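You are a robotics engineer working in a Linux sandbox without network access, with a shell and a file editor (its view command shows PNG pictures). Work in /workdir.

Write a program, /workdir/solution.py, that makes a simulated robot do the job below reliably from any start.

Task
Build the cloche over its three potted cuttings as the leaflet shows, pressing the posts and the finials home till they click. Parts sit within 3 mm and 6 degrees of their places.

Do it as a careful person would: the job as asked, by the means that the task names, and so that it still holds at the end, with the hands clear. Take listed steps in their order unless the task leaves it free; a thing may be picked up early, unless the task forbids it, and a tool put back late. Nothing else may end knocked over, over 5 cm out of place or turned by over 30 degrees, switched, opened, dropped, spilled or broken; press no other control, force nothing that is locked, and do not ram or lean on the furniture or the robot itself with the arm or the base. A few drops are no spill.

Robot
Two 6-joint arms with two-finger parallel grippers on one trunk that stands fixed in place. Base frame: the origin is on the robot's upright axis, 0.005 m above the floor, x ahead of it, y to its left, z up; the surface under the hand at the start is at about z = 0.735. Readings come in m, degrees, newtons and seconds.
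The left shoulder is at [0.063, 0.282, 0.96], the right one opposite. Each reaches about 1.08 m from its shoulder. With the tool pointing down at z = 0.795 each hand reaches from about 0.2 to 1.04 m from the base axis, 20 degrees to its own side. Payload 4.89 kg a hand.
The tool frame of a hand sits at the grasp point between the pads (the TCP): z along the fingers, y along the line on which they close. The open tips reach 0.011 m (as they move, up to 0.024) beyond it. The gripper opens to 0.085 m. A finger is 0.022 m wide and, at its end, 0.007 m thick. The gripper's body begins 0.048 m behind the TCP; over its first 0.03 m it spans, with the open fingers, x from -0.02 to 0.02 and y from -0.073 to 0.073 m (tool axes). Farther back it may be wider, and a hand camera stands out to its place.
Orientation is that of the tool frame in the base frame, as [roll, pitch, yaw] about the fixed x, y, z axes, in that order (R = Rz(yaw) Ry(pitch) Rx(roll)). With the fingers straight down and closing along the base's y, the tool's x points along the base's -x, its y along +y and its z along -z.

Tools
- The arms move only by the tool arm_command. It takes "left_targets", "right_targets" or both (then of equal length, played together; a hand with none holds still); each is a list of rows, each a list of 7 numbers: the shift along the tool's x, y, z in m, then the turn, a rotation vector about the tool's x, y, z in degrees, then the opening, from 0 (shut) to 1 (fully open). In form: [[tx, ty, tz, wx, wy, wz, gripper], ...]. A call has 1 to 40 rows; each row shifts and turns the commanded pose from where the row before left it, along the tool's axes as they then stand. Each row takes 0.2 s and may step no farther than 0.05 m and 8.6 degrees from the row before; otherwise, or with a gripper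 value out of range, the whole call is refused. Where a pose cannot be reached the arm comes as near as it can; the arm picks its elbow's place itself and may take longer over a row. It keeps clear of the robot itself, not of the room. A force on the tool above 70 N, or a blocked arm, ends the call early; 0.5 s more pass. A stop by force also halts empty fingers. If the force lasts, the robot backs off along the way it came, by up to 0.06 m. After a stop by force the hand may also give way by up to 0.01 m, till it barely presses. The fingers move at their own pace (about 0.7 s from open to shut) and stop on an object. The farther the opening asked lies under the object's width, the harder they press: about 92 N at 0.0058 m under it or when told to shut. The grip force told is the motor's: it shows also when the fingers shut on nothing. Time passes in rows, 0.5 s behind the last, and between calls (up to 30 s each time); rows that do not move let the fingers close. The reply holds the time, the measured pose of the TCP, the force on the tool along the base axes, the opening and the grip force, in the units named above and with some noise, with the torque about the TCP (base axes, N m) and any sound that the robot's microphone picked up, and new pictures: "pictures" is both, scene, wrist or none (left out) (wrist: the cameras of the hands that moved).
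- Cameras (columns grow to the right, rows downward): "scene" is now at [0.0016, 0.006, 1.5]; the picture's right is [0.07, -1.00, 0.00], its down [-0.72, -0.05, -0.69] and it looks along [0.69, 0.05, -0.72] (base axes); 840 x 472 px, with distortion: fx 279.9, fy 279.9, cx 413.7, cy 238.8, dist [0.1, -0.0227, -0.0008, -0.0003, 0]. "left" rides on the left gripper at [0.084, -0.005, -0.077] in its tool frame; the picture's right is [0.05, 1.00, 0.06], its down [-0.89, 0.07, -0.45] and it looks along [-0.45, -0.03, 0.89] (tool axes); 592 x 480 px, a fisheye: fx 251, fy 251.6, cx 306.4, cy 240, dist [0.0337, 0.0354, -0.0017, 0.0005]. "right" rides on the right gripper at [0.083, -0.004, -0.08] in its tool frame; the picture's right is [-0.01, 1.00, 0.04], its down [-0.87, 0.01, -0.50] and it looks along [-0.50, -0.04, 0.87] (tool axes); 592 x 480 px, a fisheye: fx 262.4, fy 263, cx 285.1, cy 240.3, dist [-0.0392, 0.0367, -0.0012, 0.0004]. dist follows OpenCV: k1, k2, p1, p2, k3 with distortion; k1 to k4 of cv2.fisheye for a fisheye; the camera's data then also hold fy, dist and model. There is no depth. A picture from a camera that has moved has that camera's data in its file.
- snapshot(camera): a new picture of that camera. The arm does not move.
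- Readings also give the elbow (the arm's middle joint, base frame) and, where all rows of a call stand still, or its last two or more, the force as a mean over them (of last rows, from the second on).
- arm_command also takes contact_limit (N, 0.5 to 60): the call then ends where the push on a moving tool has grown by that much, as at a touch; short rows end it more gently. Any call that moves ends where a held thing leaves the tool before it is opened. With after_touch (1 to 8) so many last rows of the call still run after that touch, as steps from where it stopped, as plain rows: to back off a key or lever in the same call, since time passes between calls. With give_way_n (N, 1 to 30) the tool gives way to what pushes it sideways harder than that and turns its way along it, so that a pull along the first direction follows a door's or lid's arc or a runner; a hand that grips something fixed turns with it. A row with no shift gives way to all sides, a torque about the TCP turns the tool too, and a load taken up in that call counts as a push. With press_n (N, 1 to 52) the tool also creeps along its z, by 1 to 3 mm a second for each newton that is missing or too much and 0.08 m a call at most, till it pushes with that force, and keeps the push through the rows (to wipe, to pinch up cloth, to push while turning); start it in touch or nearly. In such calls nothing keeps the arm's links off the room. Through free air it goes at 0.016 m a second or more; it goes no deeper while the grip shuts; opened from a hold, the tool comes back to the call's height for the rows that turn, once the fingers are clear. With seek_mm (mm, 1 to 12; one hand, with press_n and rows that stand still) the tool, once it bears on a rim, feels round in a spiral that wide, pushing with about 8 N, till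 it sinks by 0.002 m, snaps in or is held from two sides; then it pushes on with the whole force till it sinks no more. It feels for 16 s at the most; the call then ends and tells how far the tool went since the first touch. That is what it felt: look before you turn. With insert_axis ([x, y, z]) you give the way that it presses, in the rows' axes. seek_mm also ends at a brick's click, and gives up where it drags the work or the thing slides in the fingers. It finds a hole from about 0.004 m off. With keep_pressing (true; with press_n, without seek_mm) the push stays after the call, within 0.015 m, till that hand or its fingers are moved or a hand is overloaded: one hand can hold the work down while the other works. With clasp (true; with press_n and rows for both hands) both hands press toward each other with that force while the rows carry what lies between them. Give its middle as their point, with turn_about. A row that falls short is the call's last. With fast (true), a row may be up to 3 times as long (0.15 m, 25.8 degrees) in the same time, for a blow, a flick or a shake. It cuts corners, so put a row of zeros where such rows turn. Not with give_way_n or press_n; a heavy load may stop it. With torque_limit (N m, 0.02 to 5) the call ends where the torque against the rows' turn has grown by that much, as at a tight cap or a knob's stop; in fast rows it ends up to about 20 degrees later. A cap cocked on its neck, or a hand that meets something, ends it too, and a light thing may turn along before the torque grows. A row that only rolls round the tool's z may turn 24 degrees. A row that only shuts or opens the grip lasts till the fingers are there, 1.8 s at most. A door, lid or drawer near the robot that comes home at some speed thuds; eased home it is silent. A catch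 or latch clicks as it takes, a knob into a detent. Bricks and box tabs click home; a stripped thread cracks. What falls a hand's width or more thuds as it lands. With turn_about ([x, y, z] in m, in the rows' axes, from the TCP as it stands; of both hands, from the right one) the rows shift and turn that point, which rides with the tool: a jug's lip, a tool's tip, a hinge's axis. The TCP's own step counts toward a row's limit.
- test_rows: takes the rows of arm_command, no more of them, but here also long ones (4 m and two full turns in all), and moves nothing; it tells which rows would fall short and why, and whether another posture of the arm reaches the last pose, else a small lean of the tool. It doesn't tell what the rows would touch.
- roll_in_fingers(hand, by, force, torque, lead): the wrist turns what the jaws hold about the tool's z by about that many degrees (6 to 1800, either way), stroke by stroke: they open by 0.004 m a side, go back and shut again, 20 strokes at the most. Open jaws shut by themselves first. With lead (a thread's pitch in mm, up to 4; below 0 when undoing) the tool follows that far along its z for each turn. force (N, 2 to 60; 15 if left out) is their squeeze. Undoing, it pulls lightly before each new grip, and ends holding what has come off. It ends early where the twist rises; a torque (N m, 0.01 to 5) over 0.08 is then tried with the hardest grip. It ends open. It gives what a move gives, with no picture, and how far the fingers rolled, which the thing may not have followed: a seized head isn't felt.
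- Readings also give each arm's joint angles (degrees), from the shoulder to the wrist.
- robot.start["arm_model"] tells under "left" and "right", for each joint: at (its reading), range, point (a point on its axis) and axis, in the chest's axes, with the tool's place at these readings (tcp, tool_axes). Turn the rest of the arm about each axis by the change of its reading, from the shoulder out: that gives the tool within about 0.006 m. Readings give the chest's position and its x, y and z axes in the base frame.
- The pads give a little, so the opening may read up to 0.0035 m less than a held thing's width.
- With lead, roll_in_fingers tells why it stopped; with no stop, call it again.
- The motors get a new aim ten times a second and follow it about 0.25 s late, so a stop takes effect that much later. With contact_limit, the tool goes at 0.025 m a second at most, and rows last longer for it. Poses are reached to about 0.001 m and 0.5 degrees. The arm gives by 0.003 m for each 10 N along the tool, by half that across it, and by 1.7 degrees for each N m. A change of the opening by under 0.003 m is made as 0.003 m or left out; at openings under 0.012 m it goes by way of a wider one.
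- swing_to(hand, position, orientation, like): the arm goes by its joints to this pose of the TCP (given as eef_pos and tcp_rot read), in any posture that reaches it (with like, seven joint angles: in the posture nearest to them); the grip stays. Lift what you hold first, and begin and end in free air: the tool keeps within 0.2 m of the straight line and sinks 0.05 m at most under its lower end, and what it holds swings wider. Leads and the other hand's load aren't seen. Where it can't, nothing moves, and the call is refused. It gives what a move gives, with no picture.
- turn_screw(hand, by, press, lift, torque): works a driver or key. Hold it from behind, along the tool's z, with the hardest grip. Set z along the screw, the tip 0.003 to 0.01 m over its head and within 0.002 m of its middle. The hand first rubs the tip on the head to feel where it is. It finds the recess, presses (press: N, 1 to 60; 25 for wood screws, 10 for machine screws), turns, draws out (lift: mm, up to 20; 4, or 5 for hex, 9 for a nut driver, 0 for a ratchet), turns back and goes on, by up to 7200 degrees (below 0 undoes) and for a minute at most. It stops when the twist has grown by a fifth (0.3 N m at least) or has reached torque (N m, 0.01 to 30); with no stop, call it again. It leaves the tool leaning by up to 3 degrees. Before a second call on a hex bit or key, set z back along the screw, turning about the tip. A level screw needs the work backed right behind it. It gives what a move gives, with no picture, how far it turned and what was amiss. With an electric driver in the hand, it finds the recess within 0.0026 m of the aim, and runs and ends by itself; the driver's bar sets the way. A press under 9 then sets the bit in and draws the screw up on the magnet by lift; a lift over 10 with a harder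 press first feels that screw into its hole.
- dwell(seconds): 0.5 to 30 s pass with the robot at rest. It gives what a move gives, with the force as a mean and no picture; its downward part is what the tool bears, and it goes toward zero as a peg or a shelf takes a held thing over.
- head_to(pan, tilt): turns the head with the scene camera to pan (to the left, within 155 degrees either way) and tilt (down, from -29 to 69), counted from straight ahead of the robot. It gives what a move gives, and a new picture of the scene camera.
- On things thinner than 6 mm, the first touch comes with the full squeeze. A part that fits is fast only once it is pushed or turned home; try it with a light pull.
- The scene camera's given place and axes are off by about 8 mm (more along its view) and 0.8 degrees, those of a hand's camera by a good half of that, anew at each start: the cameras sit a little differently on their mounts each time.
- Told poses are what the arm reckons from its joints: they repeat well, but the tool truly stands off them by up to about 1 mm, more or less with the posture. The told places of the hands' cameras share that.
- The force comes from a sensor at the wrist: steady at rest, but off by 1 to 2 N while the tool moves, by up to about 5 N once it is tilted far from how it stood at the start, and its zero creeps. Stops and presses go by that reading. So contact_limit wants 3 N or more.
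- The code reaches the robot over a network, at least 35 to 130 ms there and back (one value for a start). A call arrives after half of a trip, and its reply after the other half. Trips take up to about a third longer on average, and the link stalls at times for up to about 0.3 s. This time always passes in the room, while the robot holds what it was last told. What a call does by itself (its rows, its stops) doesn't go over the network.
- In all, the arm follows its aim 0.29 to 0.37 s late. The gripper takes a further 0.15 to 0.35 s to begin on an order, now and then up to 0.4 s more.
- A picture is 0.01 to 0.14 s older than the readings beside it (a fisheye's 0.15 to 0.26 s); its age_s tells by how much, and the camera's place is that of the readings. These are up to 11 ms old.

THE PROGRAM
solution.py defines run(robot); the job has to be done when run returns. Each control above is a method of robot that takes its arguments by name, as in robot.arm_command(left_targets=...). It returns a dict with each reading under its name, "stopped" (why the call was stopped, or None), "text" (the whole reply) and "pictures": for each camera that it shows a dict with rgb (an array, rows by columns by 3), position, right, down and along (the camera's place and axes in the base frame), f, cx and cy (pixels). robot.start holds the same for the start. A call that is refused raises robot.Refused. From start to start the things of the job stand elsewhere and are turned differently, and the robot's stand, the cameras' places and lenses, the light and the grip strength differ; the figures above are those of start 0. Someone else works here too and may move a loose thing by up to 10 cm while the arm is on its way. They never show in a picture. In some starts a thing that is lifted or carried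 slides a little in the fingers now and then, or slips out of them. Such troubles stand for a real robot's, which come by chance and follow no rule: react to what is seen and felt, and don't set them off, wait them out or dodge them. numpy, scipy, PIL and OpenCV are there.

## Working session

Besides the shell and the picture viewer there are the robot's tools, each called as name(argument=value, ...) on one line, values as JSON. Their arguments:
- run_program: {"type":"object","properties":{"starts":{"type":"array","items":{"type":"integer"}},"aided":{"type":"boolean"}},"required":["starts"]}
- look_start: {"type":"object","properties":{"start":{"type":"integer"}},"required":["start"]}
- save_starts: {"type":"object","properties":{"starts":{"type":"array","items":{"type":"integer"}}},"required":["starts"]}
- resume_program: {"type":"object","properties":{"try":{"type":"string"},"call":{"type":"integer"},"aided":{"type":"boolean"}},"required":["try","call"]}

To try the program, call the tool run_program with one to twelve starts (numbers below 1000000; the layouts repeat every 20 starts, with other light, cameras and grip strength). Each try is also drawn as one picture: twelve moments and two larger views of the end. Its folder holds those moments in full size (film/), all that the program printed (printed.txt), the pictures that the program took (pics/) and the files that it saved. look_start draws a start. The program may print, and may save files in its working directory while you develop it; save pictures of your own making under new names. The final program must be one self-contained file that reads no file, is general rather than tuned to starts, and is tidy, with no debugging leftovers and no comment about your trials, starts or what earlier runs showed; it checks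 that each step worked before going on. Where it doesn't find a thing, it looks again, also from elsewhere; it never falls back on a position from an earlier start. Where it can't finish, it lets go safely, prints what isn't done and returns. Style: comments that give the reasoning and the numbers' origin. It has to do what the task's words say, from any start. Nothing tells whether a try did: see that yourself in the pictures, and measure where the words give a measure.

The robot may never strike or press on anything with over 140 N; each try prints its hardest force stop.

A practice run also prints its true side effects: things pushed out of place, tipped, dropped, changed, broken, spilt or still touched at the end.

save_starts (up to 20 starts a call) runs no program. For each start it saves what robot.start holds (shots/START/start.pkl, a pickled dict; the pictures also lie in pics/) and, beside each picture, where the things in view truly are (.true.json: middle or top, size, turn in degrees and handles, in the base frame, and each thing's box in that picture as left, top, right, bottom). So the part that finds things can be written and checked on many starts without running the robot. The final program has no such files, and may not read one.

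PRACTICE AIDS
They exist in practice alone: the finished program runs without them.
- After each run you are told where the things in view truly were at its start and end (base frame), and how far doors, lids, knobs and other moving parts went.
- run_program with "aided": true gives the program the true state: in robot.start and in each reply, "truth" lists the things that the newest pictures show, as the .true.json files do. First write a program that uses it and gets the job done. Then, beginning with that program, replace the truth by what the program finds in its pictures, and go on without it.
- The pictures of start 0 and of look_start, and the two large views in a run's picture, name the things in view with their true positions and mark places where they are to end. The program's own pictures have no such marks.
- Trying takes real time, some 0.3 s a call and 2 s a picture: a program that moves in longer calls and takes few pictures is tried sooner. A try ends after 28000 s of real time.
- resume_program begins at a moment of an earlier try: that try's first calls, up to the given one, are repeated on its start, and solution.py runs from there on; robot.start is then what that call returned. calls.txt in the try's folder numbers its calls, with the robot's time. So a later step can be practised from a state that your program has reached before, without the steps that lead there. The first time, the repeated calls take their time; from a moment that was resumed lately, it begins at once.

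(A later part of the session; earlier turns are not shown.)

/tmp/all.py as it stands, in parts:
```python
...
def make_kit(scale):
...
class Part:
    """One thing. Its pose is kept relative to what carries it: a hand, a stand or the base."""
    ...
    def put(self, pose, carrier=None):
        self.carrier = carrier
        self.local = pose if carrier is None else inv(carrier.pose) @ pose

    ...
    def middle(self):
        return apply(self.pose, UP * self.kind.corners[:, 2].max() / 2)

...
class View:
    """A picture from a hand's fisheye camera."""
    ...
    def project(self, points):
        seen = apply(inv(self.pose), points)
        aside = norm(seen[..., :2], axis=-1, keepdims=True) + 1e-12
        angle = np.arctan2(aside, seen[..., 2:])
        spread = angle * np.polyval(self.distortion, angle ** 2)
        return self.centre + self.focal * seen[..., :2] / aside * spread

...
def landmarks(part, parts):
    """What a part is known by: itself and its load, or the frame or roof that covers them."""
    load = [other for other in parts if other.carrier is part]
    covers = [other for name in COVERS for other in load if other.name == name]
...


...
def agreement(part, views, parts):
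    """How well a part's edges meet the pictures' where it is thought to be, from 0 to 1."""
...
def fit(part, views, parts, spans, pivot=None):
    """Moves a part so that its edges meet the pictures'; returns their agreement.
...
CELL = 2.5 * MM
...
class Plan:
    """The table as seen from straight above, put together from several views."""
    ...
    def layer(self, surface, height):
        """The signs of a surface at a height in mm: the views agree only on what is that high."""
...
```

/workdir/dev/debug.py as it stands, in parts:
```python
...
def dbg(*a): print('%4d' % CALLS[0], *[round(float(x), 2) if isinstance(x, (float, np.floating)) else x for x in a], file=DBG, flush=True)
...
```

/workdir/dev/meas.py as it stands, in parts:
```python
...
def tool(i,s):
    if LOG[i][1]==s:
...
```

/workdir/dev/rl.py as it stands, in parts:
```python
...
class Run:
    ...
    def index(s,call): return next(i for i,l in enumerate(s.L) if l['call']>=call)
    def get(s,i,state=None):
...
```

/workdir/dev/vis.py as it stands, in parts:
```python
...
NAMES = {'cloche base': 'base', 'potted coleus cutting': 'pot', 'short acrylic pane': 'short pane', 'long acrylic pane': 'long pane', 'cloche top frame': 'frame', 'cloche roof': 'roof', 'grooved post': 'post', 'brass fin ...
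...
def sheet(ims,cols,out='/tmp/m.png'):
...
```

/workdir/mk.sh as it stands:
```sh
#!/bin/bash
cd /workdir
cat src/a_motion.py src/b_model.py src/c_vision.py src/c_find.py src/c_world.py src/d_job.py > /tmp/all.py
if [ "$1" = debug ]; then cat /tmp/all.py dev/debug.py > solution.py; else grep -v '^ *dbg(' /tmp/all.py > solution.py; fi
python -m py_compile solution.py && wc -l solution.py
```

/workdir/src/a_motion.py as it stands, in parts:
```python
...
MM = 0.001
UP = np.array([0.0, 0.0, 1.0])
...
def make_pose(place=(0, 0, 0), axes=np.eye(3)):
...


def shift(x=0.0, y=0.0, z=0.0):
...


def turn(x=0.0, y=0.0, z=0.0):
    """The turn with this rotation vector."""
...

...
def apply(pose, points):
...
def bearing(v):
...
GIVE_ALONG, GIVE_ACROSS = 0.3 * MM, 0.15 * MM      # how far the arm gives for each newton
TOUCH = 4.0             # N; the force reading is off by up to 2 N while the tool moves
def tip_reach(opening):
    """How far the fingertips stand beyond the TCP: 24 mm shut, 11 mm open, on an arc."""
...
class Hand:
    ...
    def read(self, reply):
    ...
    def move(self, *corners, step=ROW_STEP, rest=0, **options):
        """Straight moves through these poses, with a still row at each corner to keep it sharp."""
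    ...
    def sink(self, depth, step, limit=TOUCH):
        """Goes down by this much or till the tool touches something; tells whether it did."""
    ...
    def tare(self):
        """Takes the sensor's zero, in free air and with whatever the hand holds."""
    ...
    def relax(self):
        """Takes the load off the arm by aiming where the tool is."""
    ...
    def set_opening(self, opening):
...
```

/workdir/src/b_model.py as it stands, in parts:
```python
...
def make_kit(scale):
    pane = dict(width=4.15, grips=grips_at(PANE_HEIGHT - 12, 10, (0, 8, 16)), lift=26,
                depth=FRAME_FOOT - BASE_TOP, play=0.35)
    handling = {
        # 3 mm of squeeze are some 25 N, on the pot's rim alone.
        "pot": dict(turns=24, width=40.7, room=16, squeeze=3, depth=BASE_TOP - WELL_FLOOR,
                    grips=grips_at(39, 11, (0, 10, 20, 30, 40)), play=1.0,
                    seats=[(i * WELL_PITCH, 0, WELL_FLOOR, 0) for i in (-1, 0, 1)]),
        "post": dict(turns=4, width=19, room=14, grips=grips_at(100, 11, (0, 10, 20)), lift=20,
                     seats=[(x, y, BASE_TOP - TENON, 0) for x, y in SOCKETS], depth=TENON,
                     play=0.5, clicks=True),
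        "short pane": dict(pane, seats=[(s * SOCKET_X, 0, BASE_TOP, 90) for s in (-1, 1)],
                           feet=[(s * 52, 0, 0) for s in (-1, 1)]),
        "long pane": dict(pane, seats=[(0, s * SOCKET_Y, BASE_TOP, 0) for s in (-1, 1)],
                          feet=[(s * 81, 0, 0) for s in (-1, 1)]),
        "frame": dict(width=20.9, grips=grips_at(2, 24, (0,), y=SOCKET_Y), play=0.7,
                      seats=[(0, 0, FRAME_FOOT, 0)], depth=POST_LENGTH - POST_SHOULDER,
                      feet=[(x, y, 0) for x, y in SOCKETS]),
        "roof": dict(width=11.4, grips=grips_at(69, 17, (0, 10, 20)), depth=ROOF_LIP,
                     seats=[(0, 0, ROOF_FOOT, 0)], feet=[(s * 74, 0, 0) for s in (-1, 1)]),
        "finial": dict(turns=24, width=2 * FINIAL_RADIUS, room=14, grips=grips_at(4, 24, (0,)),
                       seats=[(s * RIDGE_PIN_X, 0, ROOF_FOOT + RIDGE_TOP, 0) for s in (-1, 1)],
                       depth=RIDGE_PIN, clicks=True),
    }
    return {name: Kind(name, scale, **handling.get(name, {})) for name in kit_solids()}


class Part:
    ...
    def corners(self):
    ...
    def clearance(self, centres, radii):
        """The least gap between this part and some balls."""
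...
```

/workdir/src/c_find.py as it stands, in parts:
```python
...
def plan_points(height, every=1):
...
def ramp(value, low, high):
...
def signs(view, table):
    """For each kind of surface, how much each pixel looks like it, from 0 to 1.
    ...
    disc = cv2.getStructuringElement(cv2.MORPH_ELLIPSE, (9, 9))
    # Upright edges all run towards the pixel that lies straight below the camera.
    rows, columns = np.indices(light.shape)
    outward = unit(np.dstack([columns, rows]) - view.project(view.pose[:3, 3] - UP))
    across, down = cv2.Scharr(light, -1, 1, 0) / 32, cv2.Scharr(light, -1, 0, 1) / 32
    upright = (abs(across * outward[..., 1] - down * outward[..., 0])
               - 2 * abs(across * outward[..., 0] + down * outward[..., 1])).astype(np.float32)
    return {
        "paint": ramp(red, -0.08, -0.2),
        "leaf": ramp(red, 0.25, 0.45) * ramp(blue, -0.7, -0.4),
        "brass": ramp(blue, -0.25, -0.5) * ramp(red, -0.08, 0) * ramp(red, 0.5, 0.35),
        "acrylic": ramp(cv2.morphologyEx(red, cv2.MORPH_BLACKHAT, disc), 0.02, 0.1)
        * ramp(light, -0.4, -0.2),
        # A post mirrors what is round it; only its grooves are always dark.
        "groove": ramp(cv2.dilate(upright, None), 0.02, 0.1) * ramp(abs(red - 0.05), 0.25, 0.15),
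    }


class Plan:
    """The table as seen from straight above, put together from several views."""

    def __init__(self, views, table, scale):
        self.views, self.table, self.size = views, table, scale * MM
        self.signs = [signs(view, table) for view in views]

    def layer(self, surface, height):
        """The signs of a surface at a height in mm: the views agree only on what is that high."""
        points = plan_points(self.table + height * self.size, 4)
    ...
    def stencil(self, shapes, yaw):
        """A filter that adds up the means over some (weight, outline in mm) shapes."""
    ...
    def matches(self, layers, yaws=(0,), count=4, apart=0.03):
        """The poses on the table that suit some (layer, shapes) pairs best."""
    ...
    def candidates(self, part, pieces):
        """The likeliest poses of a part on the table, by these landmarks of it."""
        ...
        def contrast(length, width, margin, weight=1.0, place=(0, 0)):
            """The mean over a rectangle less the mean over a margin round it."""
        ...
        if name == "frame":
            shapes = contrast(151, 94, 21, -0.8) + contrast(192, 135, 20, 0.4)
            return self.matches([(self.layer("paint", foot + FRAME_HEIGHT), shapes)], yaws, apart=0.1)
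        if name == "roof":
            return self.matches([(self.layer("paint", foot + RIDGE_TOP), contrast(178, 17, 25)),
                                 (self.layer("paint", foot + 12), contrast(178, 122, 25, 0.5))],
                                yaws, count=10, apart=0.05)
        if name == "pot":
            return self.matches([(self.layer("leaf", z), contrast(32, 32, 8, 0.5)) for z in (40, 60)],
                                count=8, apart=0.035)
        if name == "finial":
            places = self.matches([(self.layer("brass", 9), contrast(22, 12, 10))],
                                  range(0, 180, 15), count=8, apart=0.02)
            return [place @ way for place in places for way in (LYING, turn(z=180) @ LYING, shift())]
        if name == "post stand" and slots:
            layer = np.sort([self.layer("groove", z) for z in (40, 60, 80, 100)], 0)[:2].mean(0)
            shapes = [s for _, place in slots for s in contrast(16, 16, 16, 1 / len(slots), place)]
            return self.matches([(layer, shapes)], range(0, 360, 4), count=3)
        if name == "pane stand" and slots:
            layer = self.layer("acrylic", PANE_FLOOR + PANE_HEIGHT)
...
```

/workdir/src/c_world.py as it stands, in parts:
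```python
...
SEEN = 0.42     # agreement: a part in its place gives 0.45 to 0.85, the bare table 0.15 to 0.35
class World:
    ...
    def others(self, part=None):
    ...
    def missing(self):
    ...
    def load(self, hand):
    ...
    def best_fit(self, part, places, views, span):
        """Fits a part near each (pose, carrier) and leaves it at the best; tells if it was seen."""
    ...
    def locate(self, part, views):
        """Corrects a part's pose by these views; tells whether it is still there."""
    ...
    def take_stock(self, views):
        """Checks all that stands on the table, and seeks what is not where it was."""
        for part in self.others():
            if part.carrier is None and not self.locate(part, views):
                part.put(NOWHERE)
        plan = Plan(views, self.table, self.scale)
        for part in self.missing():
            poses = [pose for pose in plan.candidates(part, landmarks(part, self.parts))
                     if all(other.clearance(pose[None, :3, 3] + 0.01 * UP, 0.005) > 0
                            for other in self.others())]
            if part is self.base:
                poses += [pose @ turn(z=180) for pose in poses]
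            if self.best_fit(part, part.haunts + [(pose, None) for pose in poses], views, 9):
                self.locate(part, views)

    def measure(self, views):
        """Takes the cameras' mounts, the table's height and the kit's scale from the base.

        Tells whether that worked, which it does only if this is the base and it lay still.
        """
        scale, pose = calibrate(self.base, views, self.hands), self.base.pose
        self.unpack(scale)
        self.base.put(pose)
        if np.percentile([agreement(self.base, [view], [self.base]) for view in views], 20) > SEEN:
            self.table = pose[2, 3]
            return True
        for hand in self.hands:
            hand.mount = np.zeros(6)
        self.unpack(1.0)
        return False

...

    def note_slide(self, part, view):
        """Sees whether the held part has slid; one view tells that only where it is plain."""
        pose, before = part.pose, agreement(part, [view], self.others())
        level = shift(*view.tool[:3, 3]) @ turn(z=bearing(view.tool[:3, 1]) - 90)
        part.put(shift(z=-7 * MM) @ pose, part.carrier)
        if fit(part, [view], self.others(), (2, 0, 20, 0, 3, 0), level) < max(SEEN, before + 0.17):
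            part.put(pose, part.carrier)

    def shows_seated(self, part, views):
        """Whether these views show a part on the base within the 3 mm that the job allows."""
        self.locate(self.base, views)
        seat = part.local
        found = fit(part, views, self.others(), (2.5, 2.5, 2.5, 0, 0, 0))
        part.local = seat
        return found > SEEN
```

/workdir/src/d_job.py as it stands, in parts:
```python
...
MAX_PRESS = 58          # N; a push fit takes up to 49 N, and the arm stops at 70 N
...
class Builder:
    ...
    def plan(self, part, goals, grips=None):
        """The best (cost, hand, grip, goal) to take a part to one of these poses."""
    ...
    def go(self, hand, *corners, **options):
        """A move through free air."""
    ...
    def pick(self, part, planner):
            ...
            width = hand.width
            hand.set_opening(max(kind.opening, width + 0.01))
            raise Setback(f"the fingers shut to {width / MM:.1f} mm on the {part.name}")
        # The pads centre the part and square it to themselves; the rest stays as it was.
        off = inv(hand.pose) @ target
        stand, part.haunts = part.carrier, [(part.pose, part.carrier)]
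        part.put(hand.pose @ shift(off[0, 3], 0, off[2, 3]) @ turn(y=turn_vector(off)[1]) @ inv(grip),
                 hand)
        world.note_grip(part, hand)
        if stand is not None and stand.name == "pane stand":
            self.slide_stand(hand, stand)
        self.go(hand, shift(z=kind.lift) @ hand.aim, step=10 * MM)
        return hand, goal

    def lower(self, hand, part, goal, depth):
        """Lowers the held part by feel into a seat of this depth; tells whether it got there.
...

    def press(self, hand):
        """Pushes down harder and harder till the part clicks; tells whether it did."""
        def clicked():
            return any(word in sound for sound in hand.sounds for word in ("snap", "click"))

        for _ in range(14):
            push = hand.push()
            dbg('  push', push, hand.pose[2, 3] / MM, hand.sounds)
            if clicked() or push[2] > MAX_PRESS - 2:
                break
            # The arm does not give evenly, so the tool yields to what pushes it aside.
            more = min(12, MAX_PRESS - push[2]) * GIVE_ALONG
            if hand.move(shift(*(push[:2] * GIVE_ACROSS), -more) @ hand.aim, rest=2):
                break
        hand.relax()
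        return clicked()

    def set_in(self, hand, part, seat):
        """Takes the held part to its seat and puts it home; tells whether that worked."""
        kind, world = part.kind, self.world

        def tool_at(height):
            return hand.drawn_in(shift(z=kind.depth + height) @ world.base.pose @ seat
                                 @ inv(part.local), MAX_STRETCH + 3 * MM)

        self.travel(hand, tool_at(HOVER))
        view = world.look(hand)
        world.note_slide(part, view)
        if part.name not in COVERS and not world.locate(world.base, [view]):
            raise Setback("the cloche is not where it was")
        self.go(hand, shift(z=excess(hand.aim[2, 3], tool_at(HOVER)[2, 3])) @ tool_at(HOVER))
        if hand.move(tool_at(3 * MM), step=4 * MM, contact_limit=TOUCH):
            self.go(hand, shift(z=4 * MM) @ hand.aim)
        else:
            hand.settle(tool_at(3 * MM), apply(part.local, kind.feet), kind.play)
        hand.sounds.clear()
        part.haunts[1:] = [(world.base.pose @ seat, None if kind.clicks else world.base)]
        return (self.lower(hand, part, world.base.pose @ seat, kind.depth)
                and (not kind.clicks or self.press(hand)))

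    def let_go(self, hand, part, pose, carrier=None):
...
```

resume_program(try="015_start27", call=68)

```text
start 27: the program ran to its end; ended at 247 s after 80 calls; force stops 0; side effects: the hand isn't clear of cl post; picture: runs/016_start27/film.png
truly, at the start (base frame, m): cloche base middle [0.661, -0.076, 0.747], turned -99.0 degrees; potted coleus cutting middle [0.798, 0.094, 0.778], turned 125.0 degrees; potted coleus cutting middle [0.487, -0.081, 0.778], turned 114.0 degrees; potted coleus cutting middle [0.622, 0.104, 0.778], turned 10.0 degrees; short acrylic pane middle [0.666, 0.199, 0.795], turned 71.0 degrees; short acrylic pane middle [0.699, 0.187, 0.795], turned 71.0 degrees; long acrylic pane middle [0.733, 0.176, 0.795], turned 71.0 degrees; long acrylic pane middle [0.766, 0.165, 0.795], turned 71.0 degrees; cloche top frame middle [0.56, -0.332, 0.742], turned -84.0 degrees; cloche roof middle [0.733, -0.341, 0.774], turned -87.0 degrees; grooved post middle [0.555, 0.169, 0.809], turned 172.0 degrees; grooved post middle [0.548, 0.121, 0.809], turned -53.0 degrees; grooved post middle [0.541, 0.072, 0.809], turned 93.0 degrees; grooved post middle [0.535, 0.024, 0.809], turned -86.0 degrees; brass finial middle [0.478, -0.518, 0.743], turned -128.0 degrees; brass finial middle [0.601, -0.49, 0.743], turned -3.0 degrees
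truly, at the end (base frame, m): cloche base middle [0.661, -0.076, 0.747], turned -99.0 degrees; potted coleus cutting middle [0.798, 0.094, 0.778], turned 125.0 degrees; potted coleus cutting middle [0.653, -0.125, 0.786], turned 0.0 degrees; potted coleus cutting middle [0.623, 0.103, 0.778], turned 6.0 degrees; short acrylic pane middle [0.666, 0.199, 0.795], turned 71.0 degrees; short acrylic pane middle [0.699, 0.187, 0.795], turned 71.0 degrees; long acrylic pane middle [0.733, 0.176, 0.795], turned 71.0 degrees; long acrylic pane middle [0.766, 0.165, 0.795], turned 71.0 degrees; cloche top frame middle [0.56, -0.332, 0.742], turned -84.0 degrees; cloche roof middle [0.733, -0.341, 0.774], turned -87.0 degrees; grooved post middle [0.555, 0.169, 0.809], turned 172.0 degrees; grooved post middle [0.548, 0.121, 0.809], turned -53.0 degrees; grooved post middle [0.541, 0.072, 0.809], turned 93.0 degrees; grooved post middle [0.535, 0.024, 0.809], turned -86.0 degrees; brass finial middle [0.478, -0.518, 0.743], turned -128.0 degrees; brass finial middle [0.601, -0.49, 0.743], turned -3.0 degrees
39 [(40.7, 46.5), (40.7, 11.8, 'stopped in row 1 (left hand): the held thing left '), (50.0, 2.9, None), (40.7, 10.5, 'stopped in row 1 (left hand): the held thing left '), (40.7, 89.4, None), ('up', 41.0, 12.8, 'stopped in row 1 (left hand): the held thing left the tool; ')]
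38.5 [(40.7, 22.2), (40.7, 22.4, None), (40.7, 22.1, None), (40.7, 22.1, None), (40.7, 22.5, None), ('up', 40.7, 22.6, None)]
38 [(40.7, 24.3), (40.7, 22.9, None), (40.7, 24.1, None), (40.7, 24.0, None), (40.7, 23.4, None), ('up', 40.7, 24.0, None)]
37.5 [(40.7, 21.1), (40.7, 21.0, None), (40.7, 20.7, None), (40.7, 20.5, None), (40.7, 20.2, None), ('up', 40.7, 20.6, None)]
37 [(40.7, 27.2), (40.7, 27.6, None), (40.7, 27.7, None), (40.7, 26.9, None), (40.7, 27.5, None), ('up', 40.7, 27.5, None)]
36 [(40.7, 36.7), (40.7, 36.9, None), (40.7, 37.4, None), (40.7, 37.3, None), (40.7, 37.4, None), ('up', 40.7, 37.2, None)]
35 [(40.7, 55.9), (40.7, 55.9, None), (40.7, 55.3, None), (40.7, 55.4, None), (40.7, 55.7, None), ('up', 40.7, 55.7, None)]
0 [(40.7, 93.0), (40.7, 92.3, None), (40.7, 92.9, None), (40.7, 92.2, None), (40.7, 92.7, None), ('up', 40.7, 92.5, None)]
```

```bash
cd /workdir/dev && export OMP_NUM_THREADS=1 && cat > t_x.py <<'EOF'
from rl import *
ims=[]
for d,k in (('015_start23',7),('015_start25',7),('015_start22',4)):
    r=Run(d); V=[r.get(i,21)[1] for i in range(8)]; w=r.get(21)[0]
    P=Plan(V,w.table,w.scale); L=P.layer('brass',9)
    im=np.dstack([(L*255).clip(0,255)]*3).astype(np.uint8).copy()
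    for v in V:
        for t in v.truth:
            if 'finial' in t['name']: cv2.circle(im,(int((t['centre'][0]-.25)/CELL),int((t['centre'][1]+.75)/CELL)),14,(255,0,0))
    ims+=[im.transpose(1,0,2)[::-1,::-1], cv2.resize(V[k].rgb.astype(np.uint8),None,fx=.75,fy=.75)]
sheet(ims,2)
EOF
python t_x.py
```

```text
(no output)
```

View /tmp/m.png

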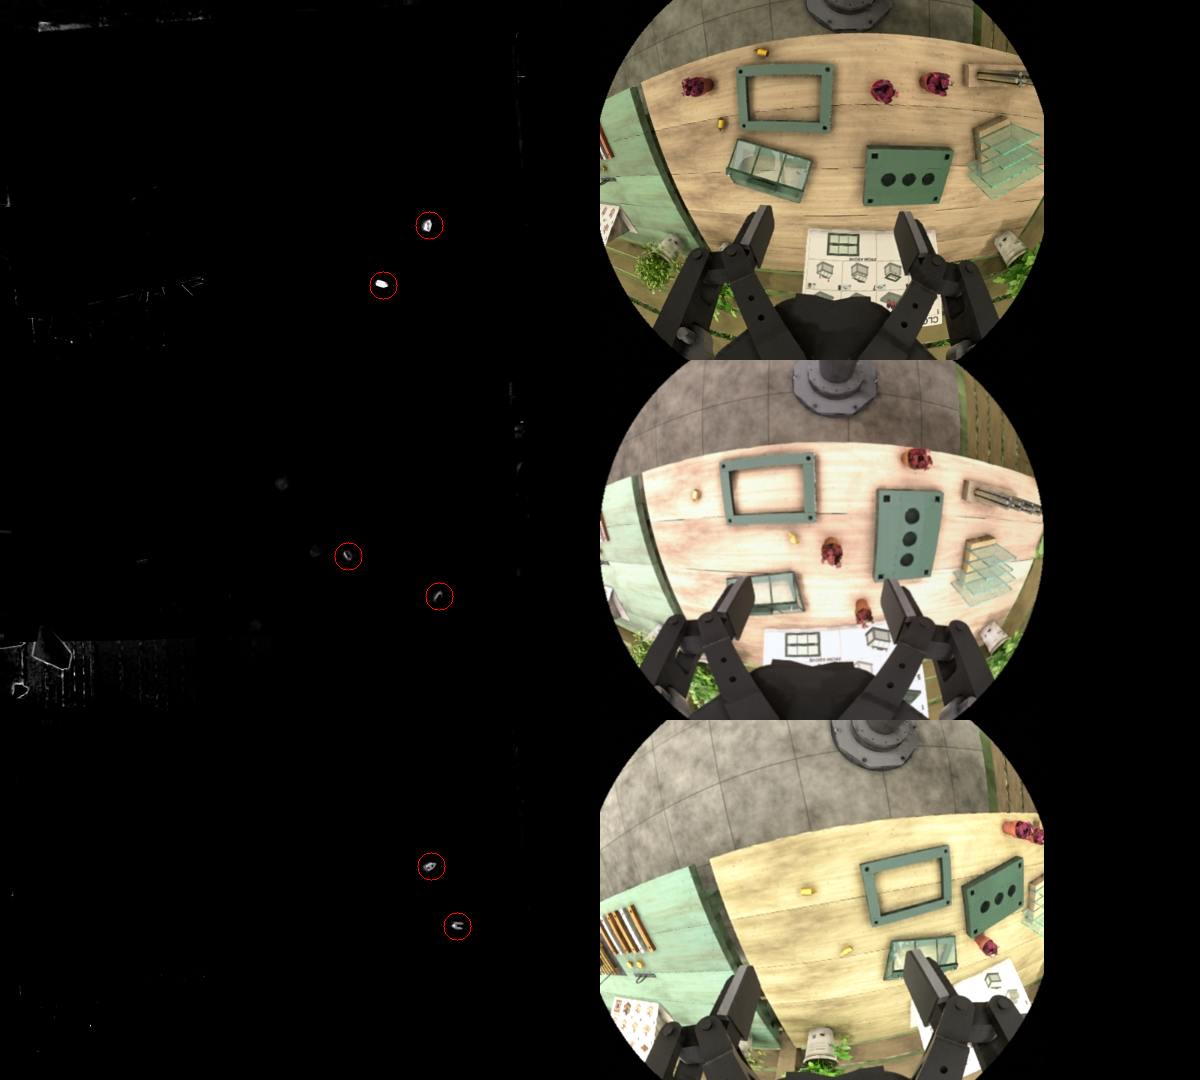

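```bash
cd /workdir && export OMP_NUM_THREADS=1 && python - <<'EOF'
p='src/c_find.py'; s=open(p).read()
s=s.replace('''        "paint": ramp(red, -0.08, -0.2),
''','''        "table": ramp(abs(red), 0.15, 0.08) * ramp(abs(blue), 0.2, 0.12) * ramp(light, -0.6, -0.35),
        "paint": ramp(red, -0.08, -0.2),
''')
s=s.replace('''ramp(blue, -0.25, -0.5) * ramp(red, -0.08, 0) * ramp(red, 0.5, 0.35)''','''ramp(blue + np.maximum(red, 0), -0.08, -0.35) * ramp(abs(red - 0.12), 0.36, 0.24)''')
s=s.replace('''        self.signs = [signs(view, table) for view in views]
''','''        self.signs = [signs(view, table) for view in views]
        # The fence and the hedge have specks of every colour, but no table round them.
        self.on_table = ramp(ndimage.gaussian_filter(self.layer("table", 0), 0.035 / CELL), 0.1, 0.35)
''')
s=s.replace('''self.matches([(self.layer("leaf", z), contrast(32, 32, 8, 0.5)) for z in (40, 60)],
                                count=8, apart=0.035)''','''self.matches([(self.layer("leaf", z) * self.on_table, contrast(32, 32, 8, 0.5))
                                 for z in (40, 60)], count=8, apart=0.035)''')
s=s.replace('''[(self.layer("brass", 9), contrast''','''[(self.layer("brass", 9) * self.on_table, contrast''')
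open(p,'w').write(s)
EOF
./mk.sh debug; cd dev; cat > t_brass.py <<'EOF'
from rl import *
import json
def shot(s):
    S=pickle.load(open(f'/workdir/shots/{s}/start.pkl','rb')); V=[]; T=[]
    for c in ('left','right'):
        h=type('H',(),dict(side=c,mount=np.zeros(6),width=.085,pose=make_pose(S[c+'_eef_pos'],Rotation.from_euler('xyz',S[c+'_tcp_rot'],degrees=True).as_matrix())))()
        pic=dict(S['pictures'][c]); pic['rgb']=np.array(Image.open(f'/workdir/shots/{s}/pics/000_{c}.png').convert('RGB'))
        V.append(View(pic,h))
    for c in ('left','right','scene'): T+=json.load(open(f'/workdir/shots/{s}/pics/000_{c}.true.json'))['things']
    return V,T,next(t for t in T if 'base' in t['name'])['centre'][2]-.0124
def run(d):
    r=Run(d); V=[r.get(i,21)[1] for i in range(8)]; return V,sum((v.truth for v in V),[]),r.get(21)[0].table
_m=Plan.matches
def m(self,layers,yaws=(0,),**k):
    R=_m(self,layers,yaws,**k)
    sc=np.max([sum(cv2.filter2D(l,-1,self.stencil(s,y)) for l,s in layers) for y in yaws],0); self.sc=sc; return R
Plan.matches=m
for name in sys.argv[1:]:
    V,T,tb=shot(name) if name.isdigit() else run(name)
    P=Plan(V,tb,1); kit=make_kit(1); o=[]
    for n,key in (('finial','finial'),('pot','potted')):
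        p=Part(kit[n],shift()); P.candidates(p,[p]); C=np.unique([t['centre'][:2] for t in T if key in t['name']],axis=0)
        D=norm(plan_points(0)[:,:,None,:2]-C,axis=3); bad=np.where(D.min(2)>.035,P.sc,0); k=np.unravel_index(bad.argmax(),bad.shape)
        o+=[np.sort([P.sc[D[...,i]<.015].max() for i in range(len(C))]),'%.2f'%bad.max(),plan_points(0)[k][:2]]
    print(name[-7:],*o,flush=True)
EOF
python t_brass.py ../runs/014* ../runs/015* $(seq 0 9) > /tmp/a.txt & python t_brass.py $(seq 10 39) > /tmp/b.txt; wait; cat /tmp/a.txt /tmp/b.txt
```

```text
1599 solution.py
_start0 [0.7  0.76] 0.33 [0.51 0.51] [0.52 0.52 0.58] 0.02 [ 0.83 -0.05]
_start1 [0.64 0.74] 0.40 [0.51 0.7 ] [0.54 0.6  0.67] 0.05 [0.51 0.1 ]
start19 [0.73 0.74] 0.34 [0.61 0.66] [0.43 0.5  0.5 ] 0.03 [ 0.88 -0.08]
_start9 [0.64 0.66] 0.40 [0.95 0.57] [0.56 0.59 0.59] 0.00 [ 0.61 -0.01]
start22 [0.59 0.62] 0.37 [0.47 0.7 ] [0.49 0.5  0.57] 0.02 [0.52 0.13]
start23 [0.74 0.79] 0.37 [0.41 0.71] [0.59 0.62 0.64] 0.11 [ 0.49 -0.31]
start24 [0.8  0.81] 0.26 [0.56 0.45] [0.54 0.58 0.62] 0.01 [0.67 0.  ]
start25 [0.42 0.46] 0.50 [0.44 0.7 ] [0.51 0.56 0.6 ] 0.02 [0.79 0.09]
start26 [0.79 0.79] 0.25 [0.39 0.48] [0.56 0.63 0.67] 0.03 [0.49 0.02]
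start27 [0.65 0.71] 0.44 [0.78 0.53] [0.48 0.5  0.62] 0.06 [0.8  0.53]
start28 [0.78 0.8 ] 0.50 [0.36 0.53] [0.5  0.6  0.61] 0.04 [ 0.58 -0.31]
start30 [0.52 0.59] 0.30 [ 1.02 -0.65] [0.54 0.54 0.56] 0.00 [ 0.57 -0.03]
0 [0.74 0.74] 0.31 [0.51 0.47] [0.33 0.33 0.54] 0.26 [ 0.83 -0.  ]
1 [0.61 0.65] 0.25 [0.45 0.47] [0.14 0.16 0.5 ] 0.35 [0.5  0.02]
2 [0.57 0.69] 0.54 [0.7  0.73] [0.19 0.33 0.35] 0.47 [0.52 0.05]
3 [0.75 0.78] 0.22 [0.39 0.08] [0.44 0.45 0.64] 0.30 [ 0.51 -0.02]
4 [0.7  0.76] 0.26 [0.84 0.6 ] [0.35 0.36 0.46] 0.21 [ 0.61 -0.  ]
5 [0.7  0.74] 0.43 [ 0.63 -0.55] [0.26 0.46 0.51] 0.24 [0.8  0.06]
6 [0.79 0.8 ] 0.35 [0.4 0.5] [0.43 0.49 0.55] 0.30 [0.5 0. ]
7 [0.66 0.67] 0.34 [0.48 0.41] [0.43 0.44 0.62] 0.19 [ 0.48 -0.12]
8 [0.69 0.8 ] 0.36 [0.34 0.46] [0.37 0.49 0.62] 0.24 [0.68 0.46]
9 [0.41 0.49] 0.28 [0.61 0.34] [0.41 0.42 0.48] 0.12 [ 0.64 -0.06]
10 [0.12 0.65] 0.36 [ 0.51 -0.37] [0.42 0.42 0.42] 0.14 [0.57 0.05]
11 [0.78 0.8 ] 0.36 [0.36 0.63] [0.22 0.46 0.5 ] 0.33 [0.74 0.1 ]
12 [0.7  0.75] 0.68 [0.42 0.49] [0.43 0.57 0.69] 0.11 [0.82 0.08]
13 [0.63 0.78] 0.55 [0.62 0.75] [0.32 0.43 0.5 ] 0.28 [0.58 0.09]
14 [0.13 0.15] 0.41 [0.56 0.47] [0.05 0.46 0.5 ] 0.18 [0.62 0.04]
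15 [0.51 0.64] 0.45 [0.58 0.37] [0.4  0.44 0.5 ] 0.35 [ 0.61 -0.17]
16 [0.43 0.7 ] 0.47 [0.4  0.48] [0.28 0.47 0.47] 0.21 [ 0.86 -0.08]
17 [0.46 0.67] 0.60 [ 0.58 -0.65] [0.37 0.46 0.48] 0.31 [0.8 0.1]
18 [0.74 0.76] 0.28 [0.58 0.47] [0.33 0.43 0.44] 0.32 [ 0.59 -0.09]
19 [0.83 0.84] 0.51 [0.56 0.73] [0.2  0.44 0.48] 0.33 [ 0.87 -0.11]
20 [0.09 0.62] 0.33 [0.63 0.75] [0.25 0.32 0.55] 0.40 [ 0.84 -0.01]
21 [0.42 0.47] 0.31 [ 0.76 -0.62] [0.33 0.5  0.56] 0.19 [0.81 0.01]
22 [0.41 0.62] 0.30 [0.44 0.46] [0.37 0.46 0.5 ] 0.25 [0.79 0.07]
23 [0.78 0.81] 0.34 [0.4  0.39] [0.41 0.52 0.68] 0.23 [ 0.51 -0.02]
24 [0.76 0.82] 0.26 [0.65 0.66] [0.44 0.45 0.5 ] 0.22 [ 0.61 -0.  ]
25 [0.32 0.41] 0.54 [0.47 0.75] [0.32 0.49 0.49] 0.32 [0.82 0.07]
26 [0.79 0.82] 0.26 [0.56 0.1 ] [0.39 0.41 0.52] 0.21 [ 0.49 -0.07]
27 [0.61 0.77] 0.68 [0.46 0.33] [0.05 0.48 0.53] 0.32 [ 0.49 -0.12]
28 [0.64 0.69] 0.59 [0.54 0.49] [0.46 0.48 0.52] 0.25 [0.57 0.04]
29 [0.72 0.81] 0.50 [0.34 0.73] [0.35 0.35 0.41] 0.34 [ 0.66 -0.13]
30 [0.65 0.69] 0.37 [0.51 0.4 ] [0.47 0.49 0.5 ] 0.27 [0.58 0.05]
31 [0.54 0.67] 0.30 [0.35 0.64] [0.39 0.49 0.5 ] 0.20 [0.74 0.1 ]
32 [0.12 0.39] 0.52 [0.43 0.49] [0.43 0.51 0.56] 0.21 [0.77 0.07]
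33 [0.58 0.78] 0.62 [0.55 0.48] [0.37 0.45 0.52] 0.36 [0.58 0.02]
34 [0.36 0.45] 0.53 [0.57 0.64] [0.   0.4  0.46] 0.23 [ 0.62 -0.03]
35 [0.56 0.67] 0.32 [0.59 0.36] [0.39 0.46 0.57] 0.29 [0.65 0.31]
36 [0.67 0.78] 0.65 [0.6 0.5] [0.37 0.4  0.41] 0.20 [ 0.92 -0.06]
37 [0.78 0.83] 0.26 [ 0.75 -0.66] [0.32 0.53 0.55] 0.12 [0.82 0.1 ]
38 [0.78 0.83] 0.56 [0.45 0.38] [0.42 0.49 0.5 ] 0.17 [ 0.65 -0.  ]
39 [0.35 0.42] 0.45 [0.53 0.06] [0.   0.21 0.36] 0.13 [0.67 0.15]
```

```bash
cd /workdir/dev && export OMP_NUM_THREADS=1 && cat > t_x.py <<'EOF'
import sys; A=sys.argv[1:]; del sys.argv[1:]
from t_brass import *
ims=[]
for name in A:
    V,T,tb=shot(name) if name.isdigit() else run(name)
    P=Plan(V,tb,1); L=P.layer('brass',9)
    im=(np.dstack([L,L,np.maximum(L,.4*P.on_table)])*255).clip(0,255).astype(np.uint8).copy()
    for t in T:
        if 'finial' in t['name']: cv2.circle(im,(int((t['centre'][0]-.25)/CELL),int((t['centre'][1]+.75)/CELL)),14,(255,0,0))
    ims+=[np.hstack([im.transpose(1,0,2)[::-1,::-1][60:]]+[cv2.resize(v.rgb.astype(np.uint8)[:400],None,fx=.75,fy=.75)[::-1,::-1] for v in (V[0],V[len(V)//2])])]
sheet(ims,1)
EOF
python t_x.py 015_start25 12 27 34
```

```text
(no output)
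```

View /tmp/m.png

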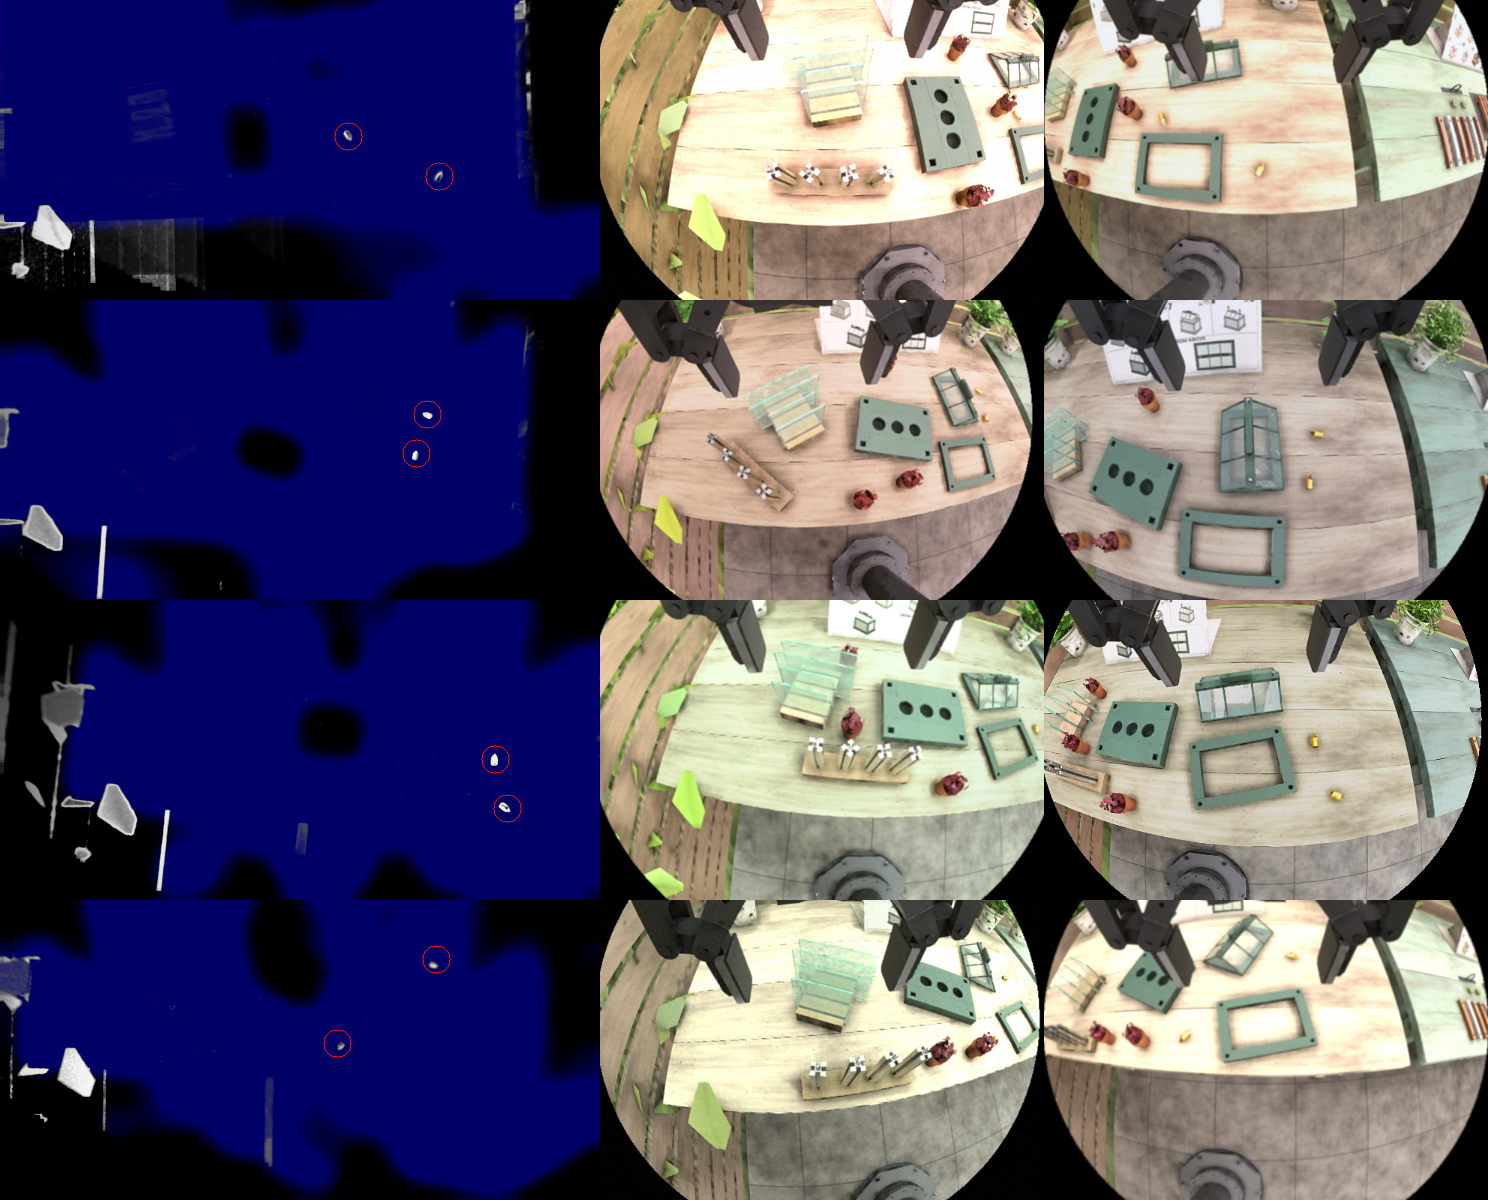

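```bash
cd /workdir && export OMP_NUM_THREADS=1 && python - <<'EOF'
p='src/c_find.py'; s=open(p).read()
s=s.replace('''class Plan:''','''def small_spots(layer):
    """A layer without whatever is longer than 50 mm, such as the hedge's yellow leaves."""
    half = round(0.025 / CELL)
    longer = np.zeros_like(layer)
    for angle in np.radians(np.arange(0, 180, 10)):
        end = np.rint(half * np.array([np.cos(angle), np.sin(angle)])).astype(int)
        line = cv2.line(np.zeros((2 * half + 1,) * 2, np.uint8), half - end, half + end, 1)
        longer = np.maximum(longer, cv2.morphologyEx(layer, cv2.MORPH_OPEN, line))
    return np.maximum(layer - cv2.dilate(longer, None, iterations=2), 0)


class Plan:''')
s=s.replace('''            places = self.matches([(self.layer("brass", 9) * self.on_table, contrast(22, 12, 10))],
                                  range(0, 180, 15), count=8, apart=0.02)''','''            layer = small_spots(self.layer("brass", 9)) * self.on_table
            places = self.matches([(layer, contrast(22, 12, 10))], range(0, 180, 15), 6, 0.02)''')
open(p,'w').write(s)
EOF
./mk.sh debug; cd dev; python t_brass.py ../runs/014* ../runs/015* $(seq 0 9) > /tmp/a.txt & python t_brass.py $(seq 10 39) > /tmp/b.txt; wait; cat /tmp/a.txt /tmp/b.txt | cut -d']' -f1,2 | paste - - - | column -t -s$'\t'
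```

```text
1610 solution.pyTraceback (most recent call last):
  File "/workdir/dev/t_brass.py", line 22, in <module>
    p=Part(kit[n],shift()); P.candidates(p,[p]); C=np.unique([t['centre'][:2] for t in T if key in t['name']],axis=0)
                            ~~~~~~~~~~~~^^^^^^^
  File "<string>", line 878, in candidates
TypeError: m() takes from 2 to 3 positional arguments but 5 were given
Traceback (most recent call last):
  File "/workdir/dev/t_brass.py", line 22, in <module>
    p=Part(kit[n],shift()); P.candidates(p,[p]); C=np.unique([t['centre'][:2] for t in T if key in t['name']],axis=0)
                            ~~~~~~~~~~~~^^^^^^^
  File "<string>", line 878, in candidates
TypeError: m() takes from 2 to 3 positional arguments but 5 were given
bash: column: command not found
```

```bash
cd /workdir/dev && export OMP_NUM_THREADS=1 && cat > t_slide.py <<'EOF'
from rl import *
def tr(p,v):
    t=min((t for t in v.truth if NAMES.get(t['name'])==p.name),key=lambda t:norm(t['centre']-p.middle())); return apply(inv(v.tool),np.array(t['centre']))*1e3,t['tilt']
n=0
for d in sys.argv[1:]:
    r=Run(d)
    for i,l in enumerate(r.L):
        if l['tag']=='set_in' and r.L[i-1]['tag']=='note_grip':
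            w,v=r.get(i); w0,v0=r.get(i-1,i); p=next(p for p in w.parts if p.carrier in w.hands); p0=w0.parts[w.parts.index(p)]
            (a,_),(b,tilt)=tr(p0,v0),tr(p,v); n+=1
            P=p.pose; level=shift(*v.tool[:3,3])@turn(z=bearing(v.tool[:3,1])-90)
            q0=agreement(p,[v],w.others()); qa=fit(p,[v],w.others(),(1,1,1.5,0,1,0),level)
            p.put(shift(z=-13*MM)@P,p.carrier); qb=fit(p,[v],w.others(),(2,0,11,0,3,0),level); dz=(p.pose-P)[2,3]*1e3
            if norm(b-a)>2 or tilt>1 or (qb>max(q0,qa) and dz<-2.5): print(d[-7:],v.call,p.name,'true',b-a,tilt,'q %.2f %.2f %.2f dz %.1f'%(q0,qa,qb,dz))
print(n)
EOF
python t_slide.py ../runs/014* ../runs/015*
```

```text
_start0 72 pot true [-2.28  1.81  0.71] 1 q 0.50 0.58 0.27 dz -15.4
_start0 92 pot true [-0.24 -0.47 -0.5 ] 1 q 0.55 0.61 0.61 dz -2.6
_start0 308 frame true [ 3.   -0.74  0.81] 1 q 0.58 0.69 0.65 dz -0.4
_start0 373 finial true [ 2.3  -0.16 -0.89] 0 q 0.55 0.72 0.23 dz -14.1
_start0 434 finial true [ 1.56 -0.06 -0.38] 179 q 0.26 0.42 0.22 dz -9.3
_start1 73 pot true [ 2.42 -0.   -3.8 ] 1 q 0.48 0.52 0.33 dz -11.9
start19 111 post true [-0.52  0.55  6.01] 0 q 0.42 0.51 0.64 dz -5.2
start19 165 post true [ 0.38 -0.74  1.9 ] 1 q 0.47 0.72 0.73 dz -2.5
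start19 267 long pane true [-0.12  0.07 -0.1 ] 0 q 0.58 0.76 0.76 dz -2.6
start19 344 roof true [-0.35  0.5   5.7 ] 0 q 0.28 0.40 0.67 dz -5.6
start22 300 long pane true [-0.64  0.69  0.2 ] 0 q 0.66 0.76 0.80 dz -2.6
start23 210 short pane true [0.28 0.29 6.7 ] 0 q 0.33 0.47 0.75 dz -6.7
start24 91 pot true [ 2.85  0.09 -0.4 ] 1 q 0.17 0.48 0.29 dz -14.4
start25 209 short pane true [-0.36  0.44 -0.31] 0 q 0.43 0.63 0.65 dz -6.5
start28 53 pot true [-0.79 -0.22 -0.21] 2 q 0.21 0.59 0.50 dz 1.4
start28 183 post true [0.48 1.23 1.59] 0 q 0.23 0.72 0.39 dz -1.5
start28 267 long pane true [-0.38 -0.2  -0.6 ] 0 q 0.74 0.78 0.79 dz -5.2
start30 231 short pane true [ 0.09 -0.13  0.  ] 0 q 0.62 0.72 0.73 dz -2.7
168
```

```bash
cd /workdir && export OMP_NUM_THREADS=1 && python - <<'EOF'
p='src/c_world.py'; s=open(p).read()
old=s[s.index('    def note_slide'):s.index('    def shows_seated')]
new='''    def note_slide(self, part, view):
        """Sees whether the held part has slid down; one view tells that only where it is plain."""
        pose = part.pose
        level = shift(*view.tool[:3, 3]) @ turn(z=bearing(view.tool[:3, 1]) - 90)
        as_taken = fit(part, [view], self.others(), (1, 1, 1.5, 0, 1, 0), level)
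        part.put(shift(z=-13 * MM) @ pose, part.carrier)
        if fit(part, [view], self.others(), (2, 0, 11, 0, 3, 0), level) < max(SEEN, as_taken + 0.09):
            part.put(pose, part.carrier)

'''
s=s.replace(old,new)
old=s[s.index('        for part in self.missing():\n            poses'):s.index('    def measure')]
new='''        for part in self.missing():
            spots = [[(pose, None) for pose in poses]
                     for poses in plan.candidates(part, landmarks(part, self.parts))
                     if all(other.clearance(poses[0][None, :3, 3] + 0.01 * UP, 0.005) > 0
                            for other in self.others())]
            if any(self.best_fit(part, places, views, 9) for places in spots + [part.haunts]):
                self.locate(part, views)

'''
open(p,'w').write(s)

p='src/b_model.py'; s=open(p).read()
s=s.replace('''        # 3 mm of squeeze are some 25 N, on the pot's rim alone.
        "pot": dict(turns=24, width=40.7, room=16, squeeze=3,''','''        # 4 mm of squeeze are some 30 N, on the pot's rim alone; with under 2 mm the jaws hunt.
        "pot": dict(turns=24, width=40.2, room=16.5, squeeze=4,''')
open(p,'w').write(s)

p='src/d_job.py'; s=open(p).read()
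old=s[s.index('    def press(self'):s.index('    def set_in(self')]
new='''    def press(self, hand):
        """Pushes down harder and harder till the part clicks; tells whether it did."""
        def clicked():
            return any(word in sound for sound in hand.sounds for word in ("snap", "click"))

        start = hand.pose
        for _ in range(14):
            push = hand.push()
            dbg('  push', push, hand.pose[2, 3] / MM, hand.sounds)
            # A click is 1.3 mm deep; a tool that sinks by more is sliding along the part.
            if clicked() or push[2] > MAX_PRESS - 2 or (start - hand.pose)[2, 3] > 2 * MM:
                break
            # The arm does not give evenly, so the tool yields to what pushes it aside.
            more = min(12, MAX_PRESS - push[2]) * GIVE_ALONG
            if hand.move(shift(*(push[:2] * GIVE_ACROSS), -more) @ hand.aim, rest=2):
                break
        hand.relax()
        return clicked()

    def press_on_top(self, hand, part, goal):
        """Where the grip is too weak to press by, the shut fingers' ends press on the part's top.

        Tells whether it clicked. The hand ends up holding the part as before.
        """
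        kind, held = part.kind, shift(z=(goal - part.pose)[2, 3]) @ hand.aim
        top = apply(held @ part.local, UP * (kind.corners[:, 2].max() + 8 * MM))
        above = make_pose(top, held[:3, :3]) @ shift(z=-tip_reach(0))
        hand.set_opening(kind.opening)
        self.go(hand, above, step=10 * MM)
        hand.set_opening(0)
        hand.tare()
        has_clicked = hand.sink(11 * MM, 1.5 * MM) and self.press(hand)
        self.go(hand, above)
        hand.set_opening(kind.opening)
        hand.move(held, step=4 * MM, contact_limit=TOUCH)
        hand.set_opening(kind.shut)
        dbg('TOP', has_clicked, hand.width / MM)
        return has_clicked

'''
s=s.replace(old,new)
s=s.replace('''        part.haunts[1:] = [(world.base.pose @ seat, None if kind.clicks else world.base)]
        return (self.lower(hand, part, world.base.pose @ seat, kind.depth)
                and (not kind.clicks or self.press(hand)))''','''        goal = world.base.pose @ seat
        part.haunts[1:] = [(goal, None if kind.clicks else world.base)]
        return (self.lower(hand, part, goal, kind.depth)
                and (not kind.clicks or self.press(hand) or self.press_on_top(hand, part, goal)))''')
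open(p,'w').write(s)
EOF
./mk.sh debug; cd dev; sed -i 's/def m(self,layers,yaws=(0,),\*\*k):/def m(self,layers,yaws=(0,),*a,**k):/; s/R=_m(self,layers,yaws,\*\*k)/R=_m(self,layers,yaws,*a,**k)/' t_brass.py;  python t_brass.py ../runs/014* ../runs/015* $(seq 0 9) > /tmp/a.txt & python t_brass.py $(seq 10 39) > /tmp/b.txt; wait; cat /tmp/a.txt /tmp/b.txt | cut -d']' -f1,2 | paste - - - 
```

```text
1634 solution.py
_start0 [0.7  0.76] 0.23 [ 1.03 -0.58	_start1 [0.64 0.74] 0.20 [0.51 0.7 	start19 [0.73 0.74] 0.20 [0.84 0.75
_start9 [0.64 0.66] 0.25 [0.94 0.57	start22 [0.59 0.62] 0.18 [0.43 0.65	start23 [0.74 0.79] 0.21 [0.41 0.71
start24 [0.8  0.81] 0.23 [0.56 0.45	start25 [0.42 0.46] 0.14 [ 1.15 -0.37	start26 [0.79 0.79] 0.25 [0.39 0.48
start27 [0.65 0.71] 0.23 [ 0.96 -0.61	start28 [0.78 0.8 ] 0.26 [0.3  0.34	start30 [0.52 0.59] 0.18 [0.57 0.66
0 [0.74 0.74] 0.11 [0.53 0.73	1 [0.61 0.65] 0.18 [ 0.73 -0.6 	2 [0.57 0.69] 0.27 [0.55 0.75
3 [0.75 0.78] 0.11 [ 0.82 -0.57	4 [0.7  0.76] 0.13 [0.84 0.6 	5 [0.7  0.74] 0.35 [ 0.63 -0.55
6 [0.79 0.8 ] 0.17 [0.39 0.5 	7 [0.65 0.67] 0.07 [0.53 0.47	8 [0.69 0.8 ] 0.19 [ 0.77 -0.6 
9 [0.41 0.49] 0.11 [0.72 0.2 	10 [0.11 0.62] 0.36 [ 0.51 -0.37	11 [0.78 0.8 ] 0.26 [ 0.78 -0.42
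12 [0.7  0.75] 0.09 [ 0.67 -0.56	13 [0.63 0.78] 0.33 [ 0.84 -0.6 	14 [0.13 0.15] 0.18 [0.75 0.36
15 [0.51 0.64] 0.15 [0.58 0.37	16 [0.43 0.7 ] 0.12 [0.56 0.43	17 [0.46 0.67] 0.58 [ 0.58 -0.65
18 [0.74 0.76] 0.14 [ 0.77 -0.64	19 [0.83 0.84] 0.24 [0.84 0.75	20 [0.09 0.62] 0.22 [ 0.5  -0.34
21 [0.42 0.47] 0.23 [ 0.76 -0.62	22 [0.41 0.62] 0.20 [ 0.67 -0.6 	23 [0.78 0.81] 0.20 [0.4  0.39
24 [0.76 0.82] 0.13 [0.75 0.63	25 [0.32 0.41] 0.34 [0.47 0.75	26 [0.79 0.82] 0.17 [0.39 0.43
27 [0.61 0.77] 0.07 [0.69 0.56	28 [0.64 0.69] 0.13 [0.38 0.15	29 [0.72 0.81] 0.16 [ 0.81 -0.73
30 [0.65 0.69] 0.16 [ 0.66 -0.66	31 [0.54 0.67] 0.30 [0.35 0.64	32 [0.12 0.39] 0.18 [ 0.66 -0.55
33 [0.58 0.78] 0.15 [0.49 0.68	34 [0.36 0.45] 0.22 [0.85 0.68	35 [0.56 0.67] 0.20 [ 0.79 -0.71
36 [0.67 0.78] 0.35 [0.59 0.08	37 [0.78 0.83] 0.24 [ 0.75 -0.66	38 [0.78 0.83] 0.22 [0.58 0.43
39 [0.35 0.42] 0.25 [0.56 0.33		
```

```bash
cd /workdir/dev && export OMP_NUM_THREADS=1 && cat > t_x.py <<'EOF'
import sys; A=sys.argv[1:]; del sys.argv[1:]
from t_brass import *
ims=[]
for name in A:
    V,T,tb=shot(name); v=V[1]; S=signs(v,tb)['brass']
    im=v.rgb.astype(np.uint8).copy(); im2=np.dstack([S*255]*3).astype(np.uint8).copy()
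    for t in T:
        if 'finial' in t['name']: 
            for i in (im,im2): cv2.circle(i,v.project(np.array(t['centre'])).astype(int),16,(255,0,0))
    ims+=[np.vstack([im[40:330,:420],im2[40:330,:420]])]
sheet(ims,4)
EOF
python t_x.py 10 14 20 32
```

```text
(no output)
```

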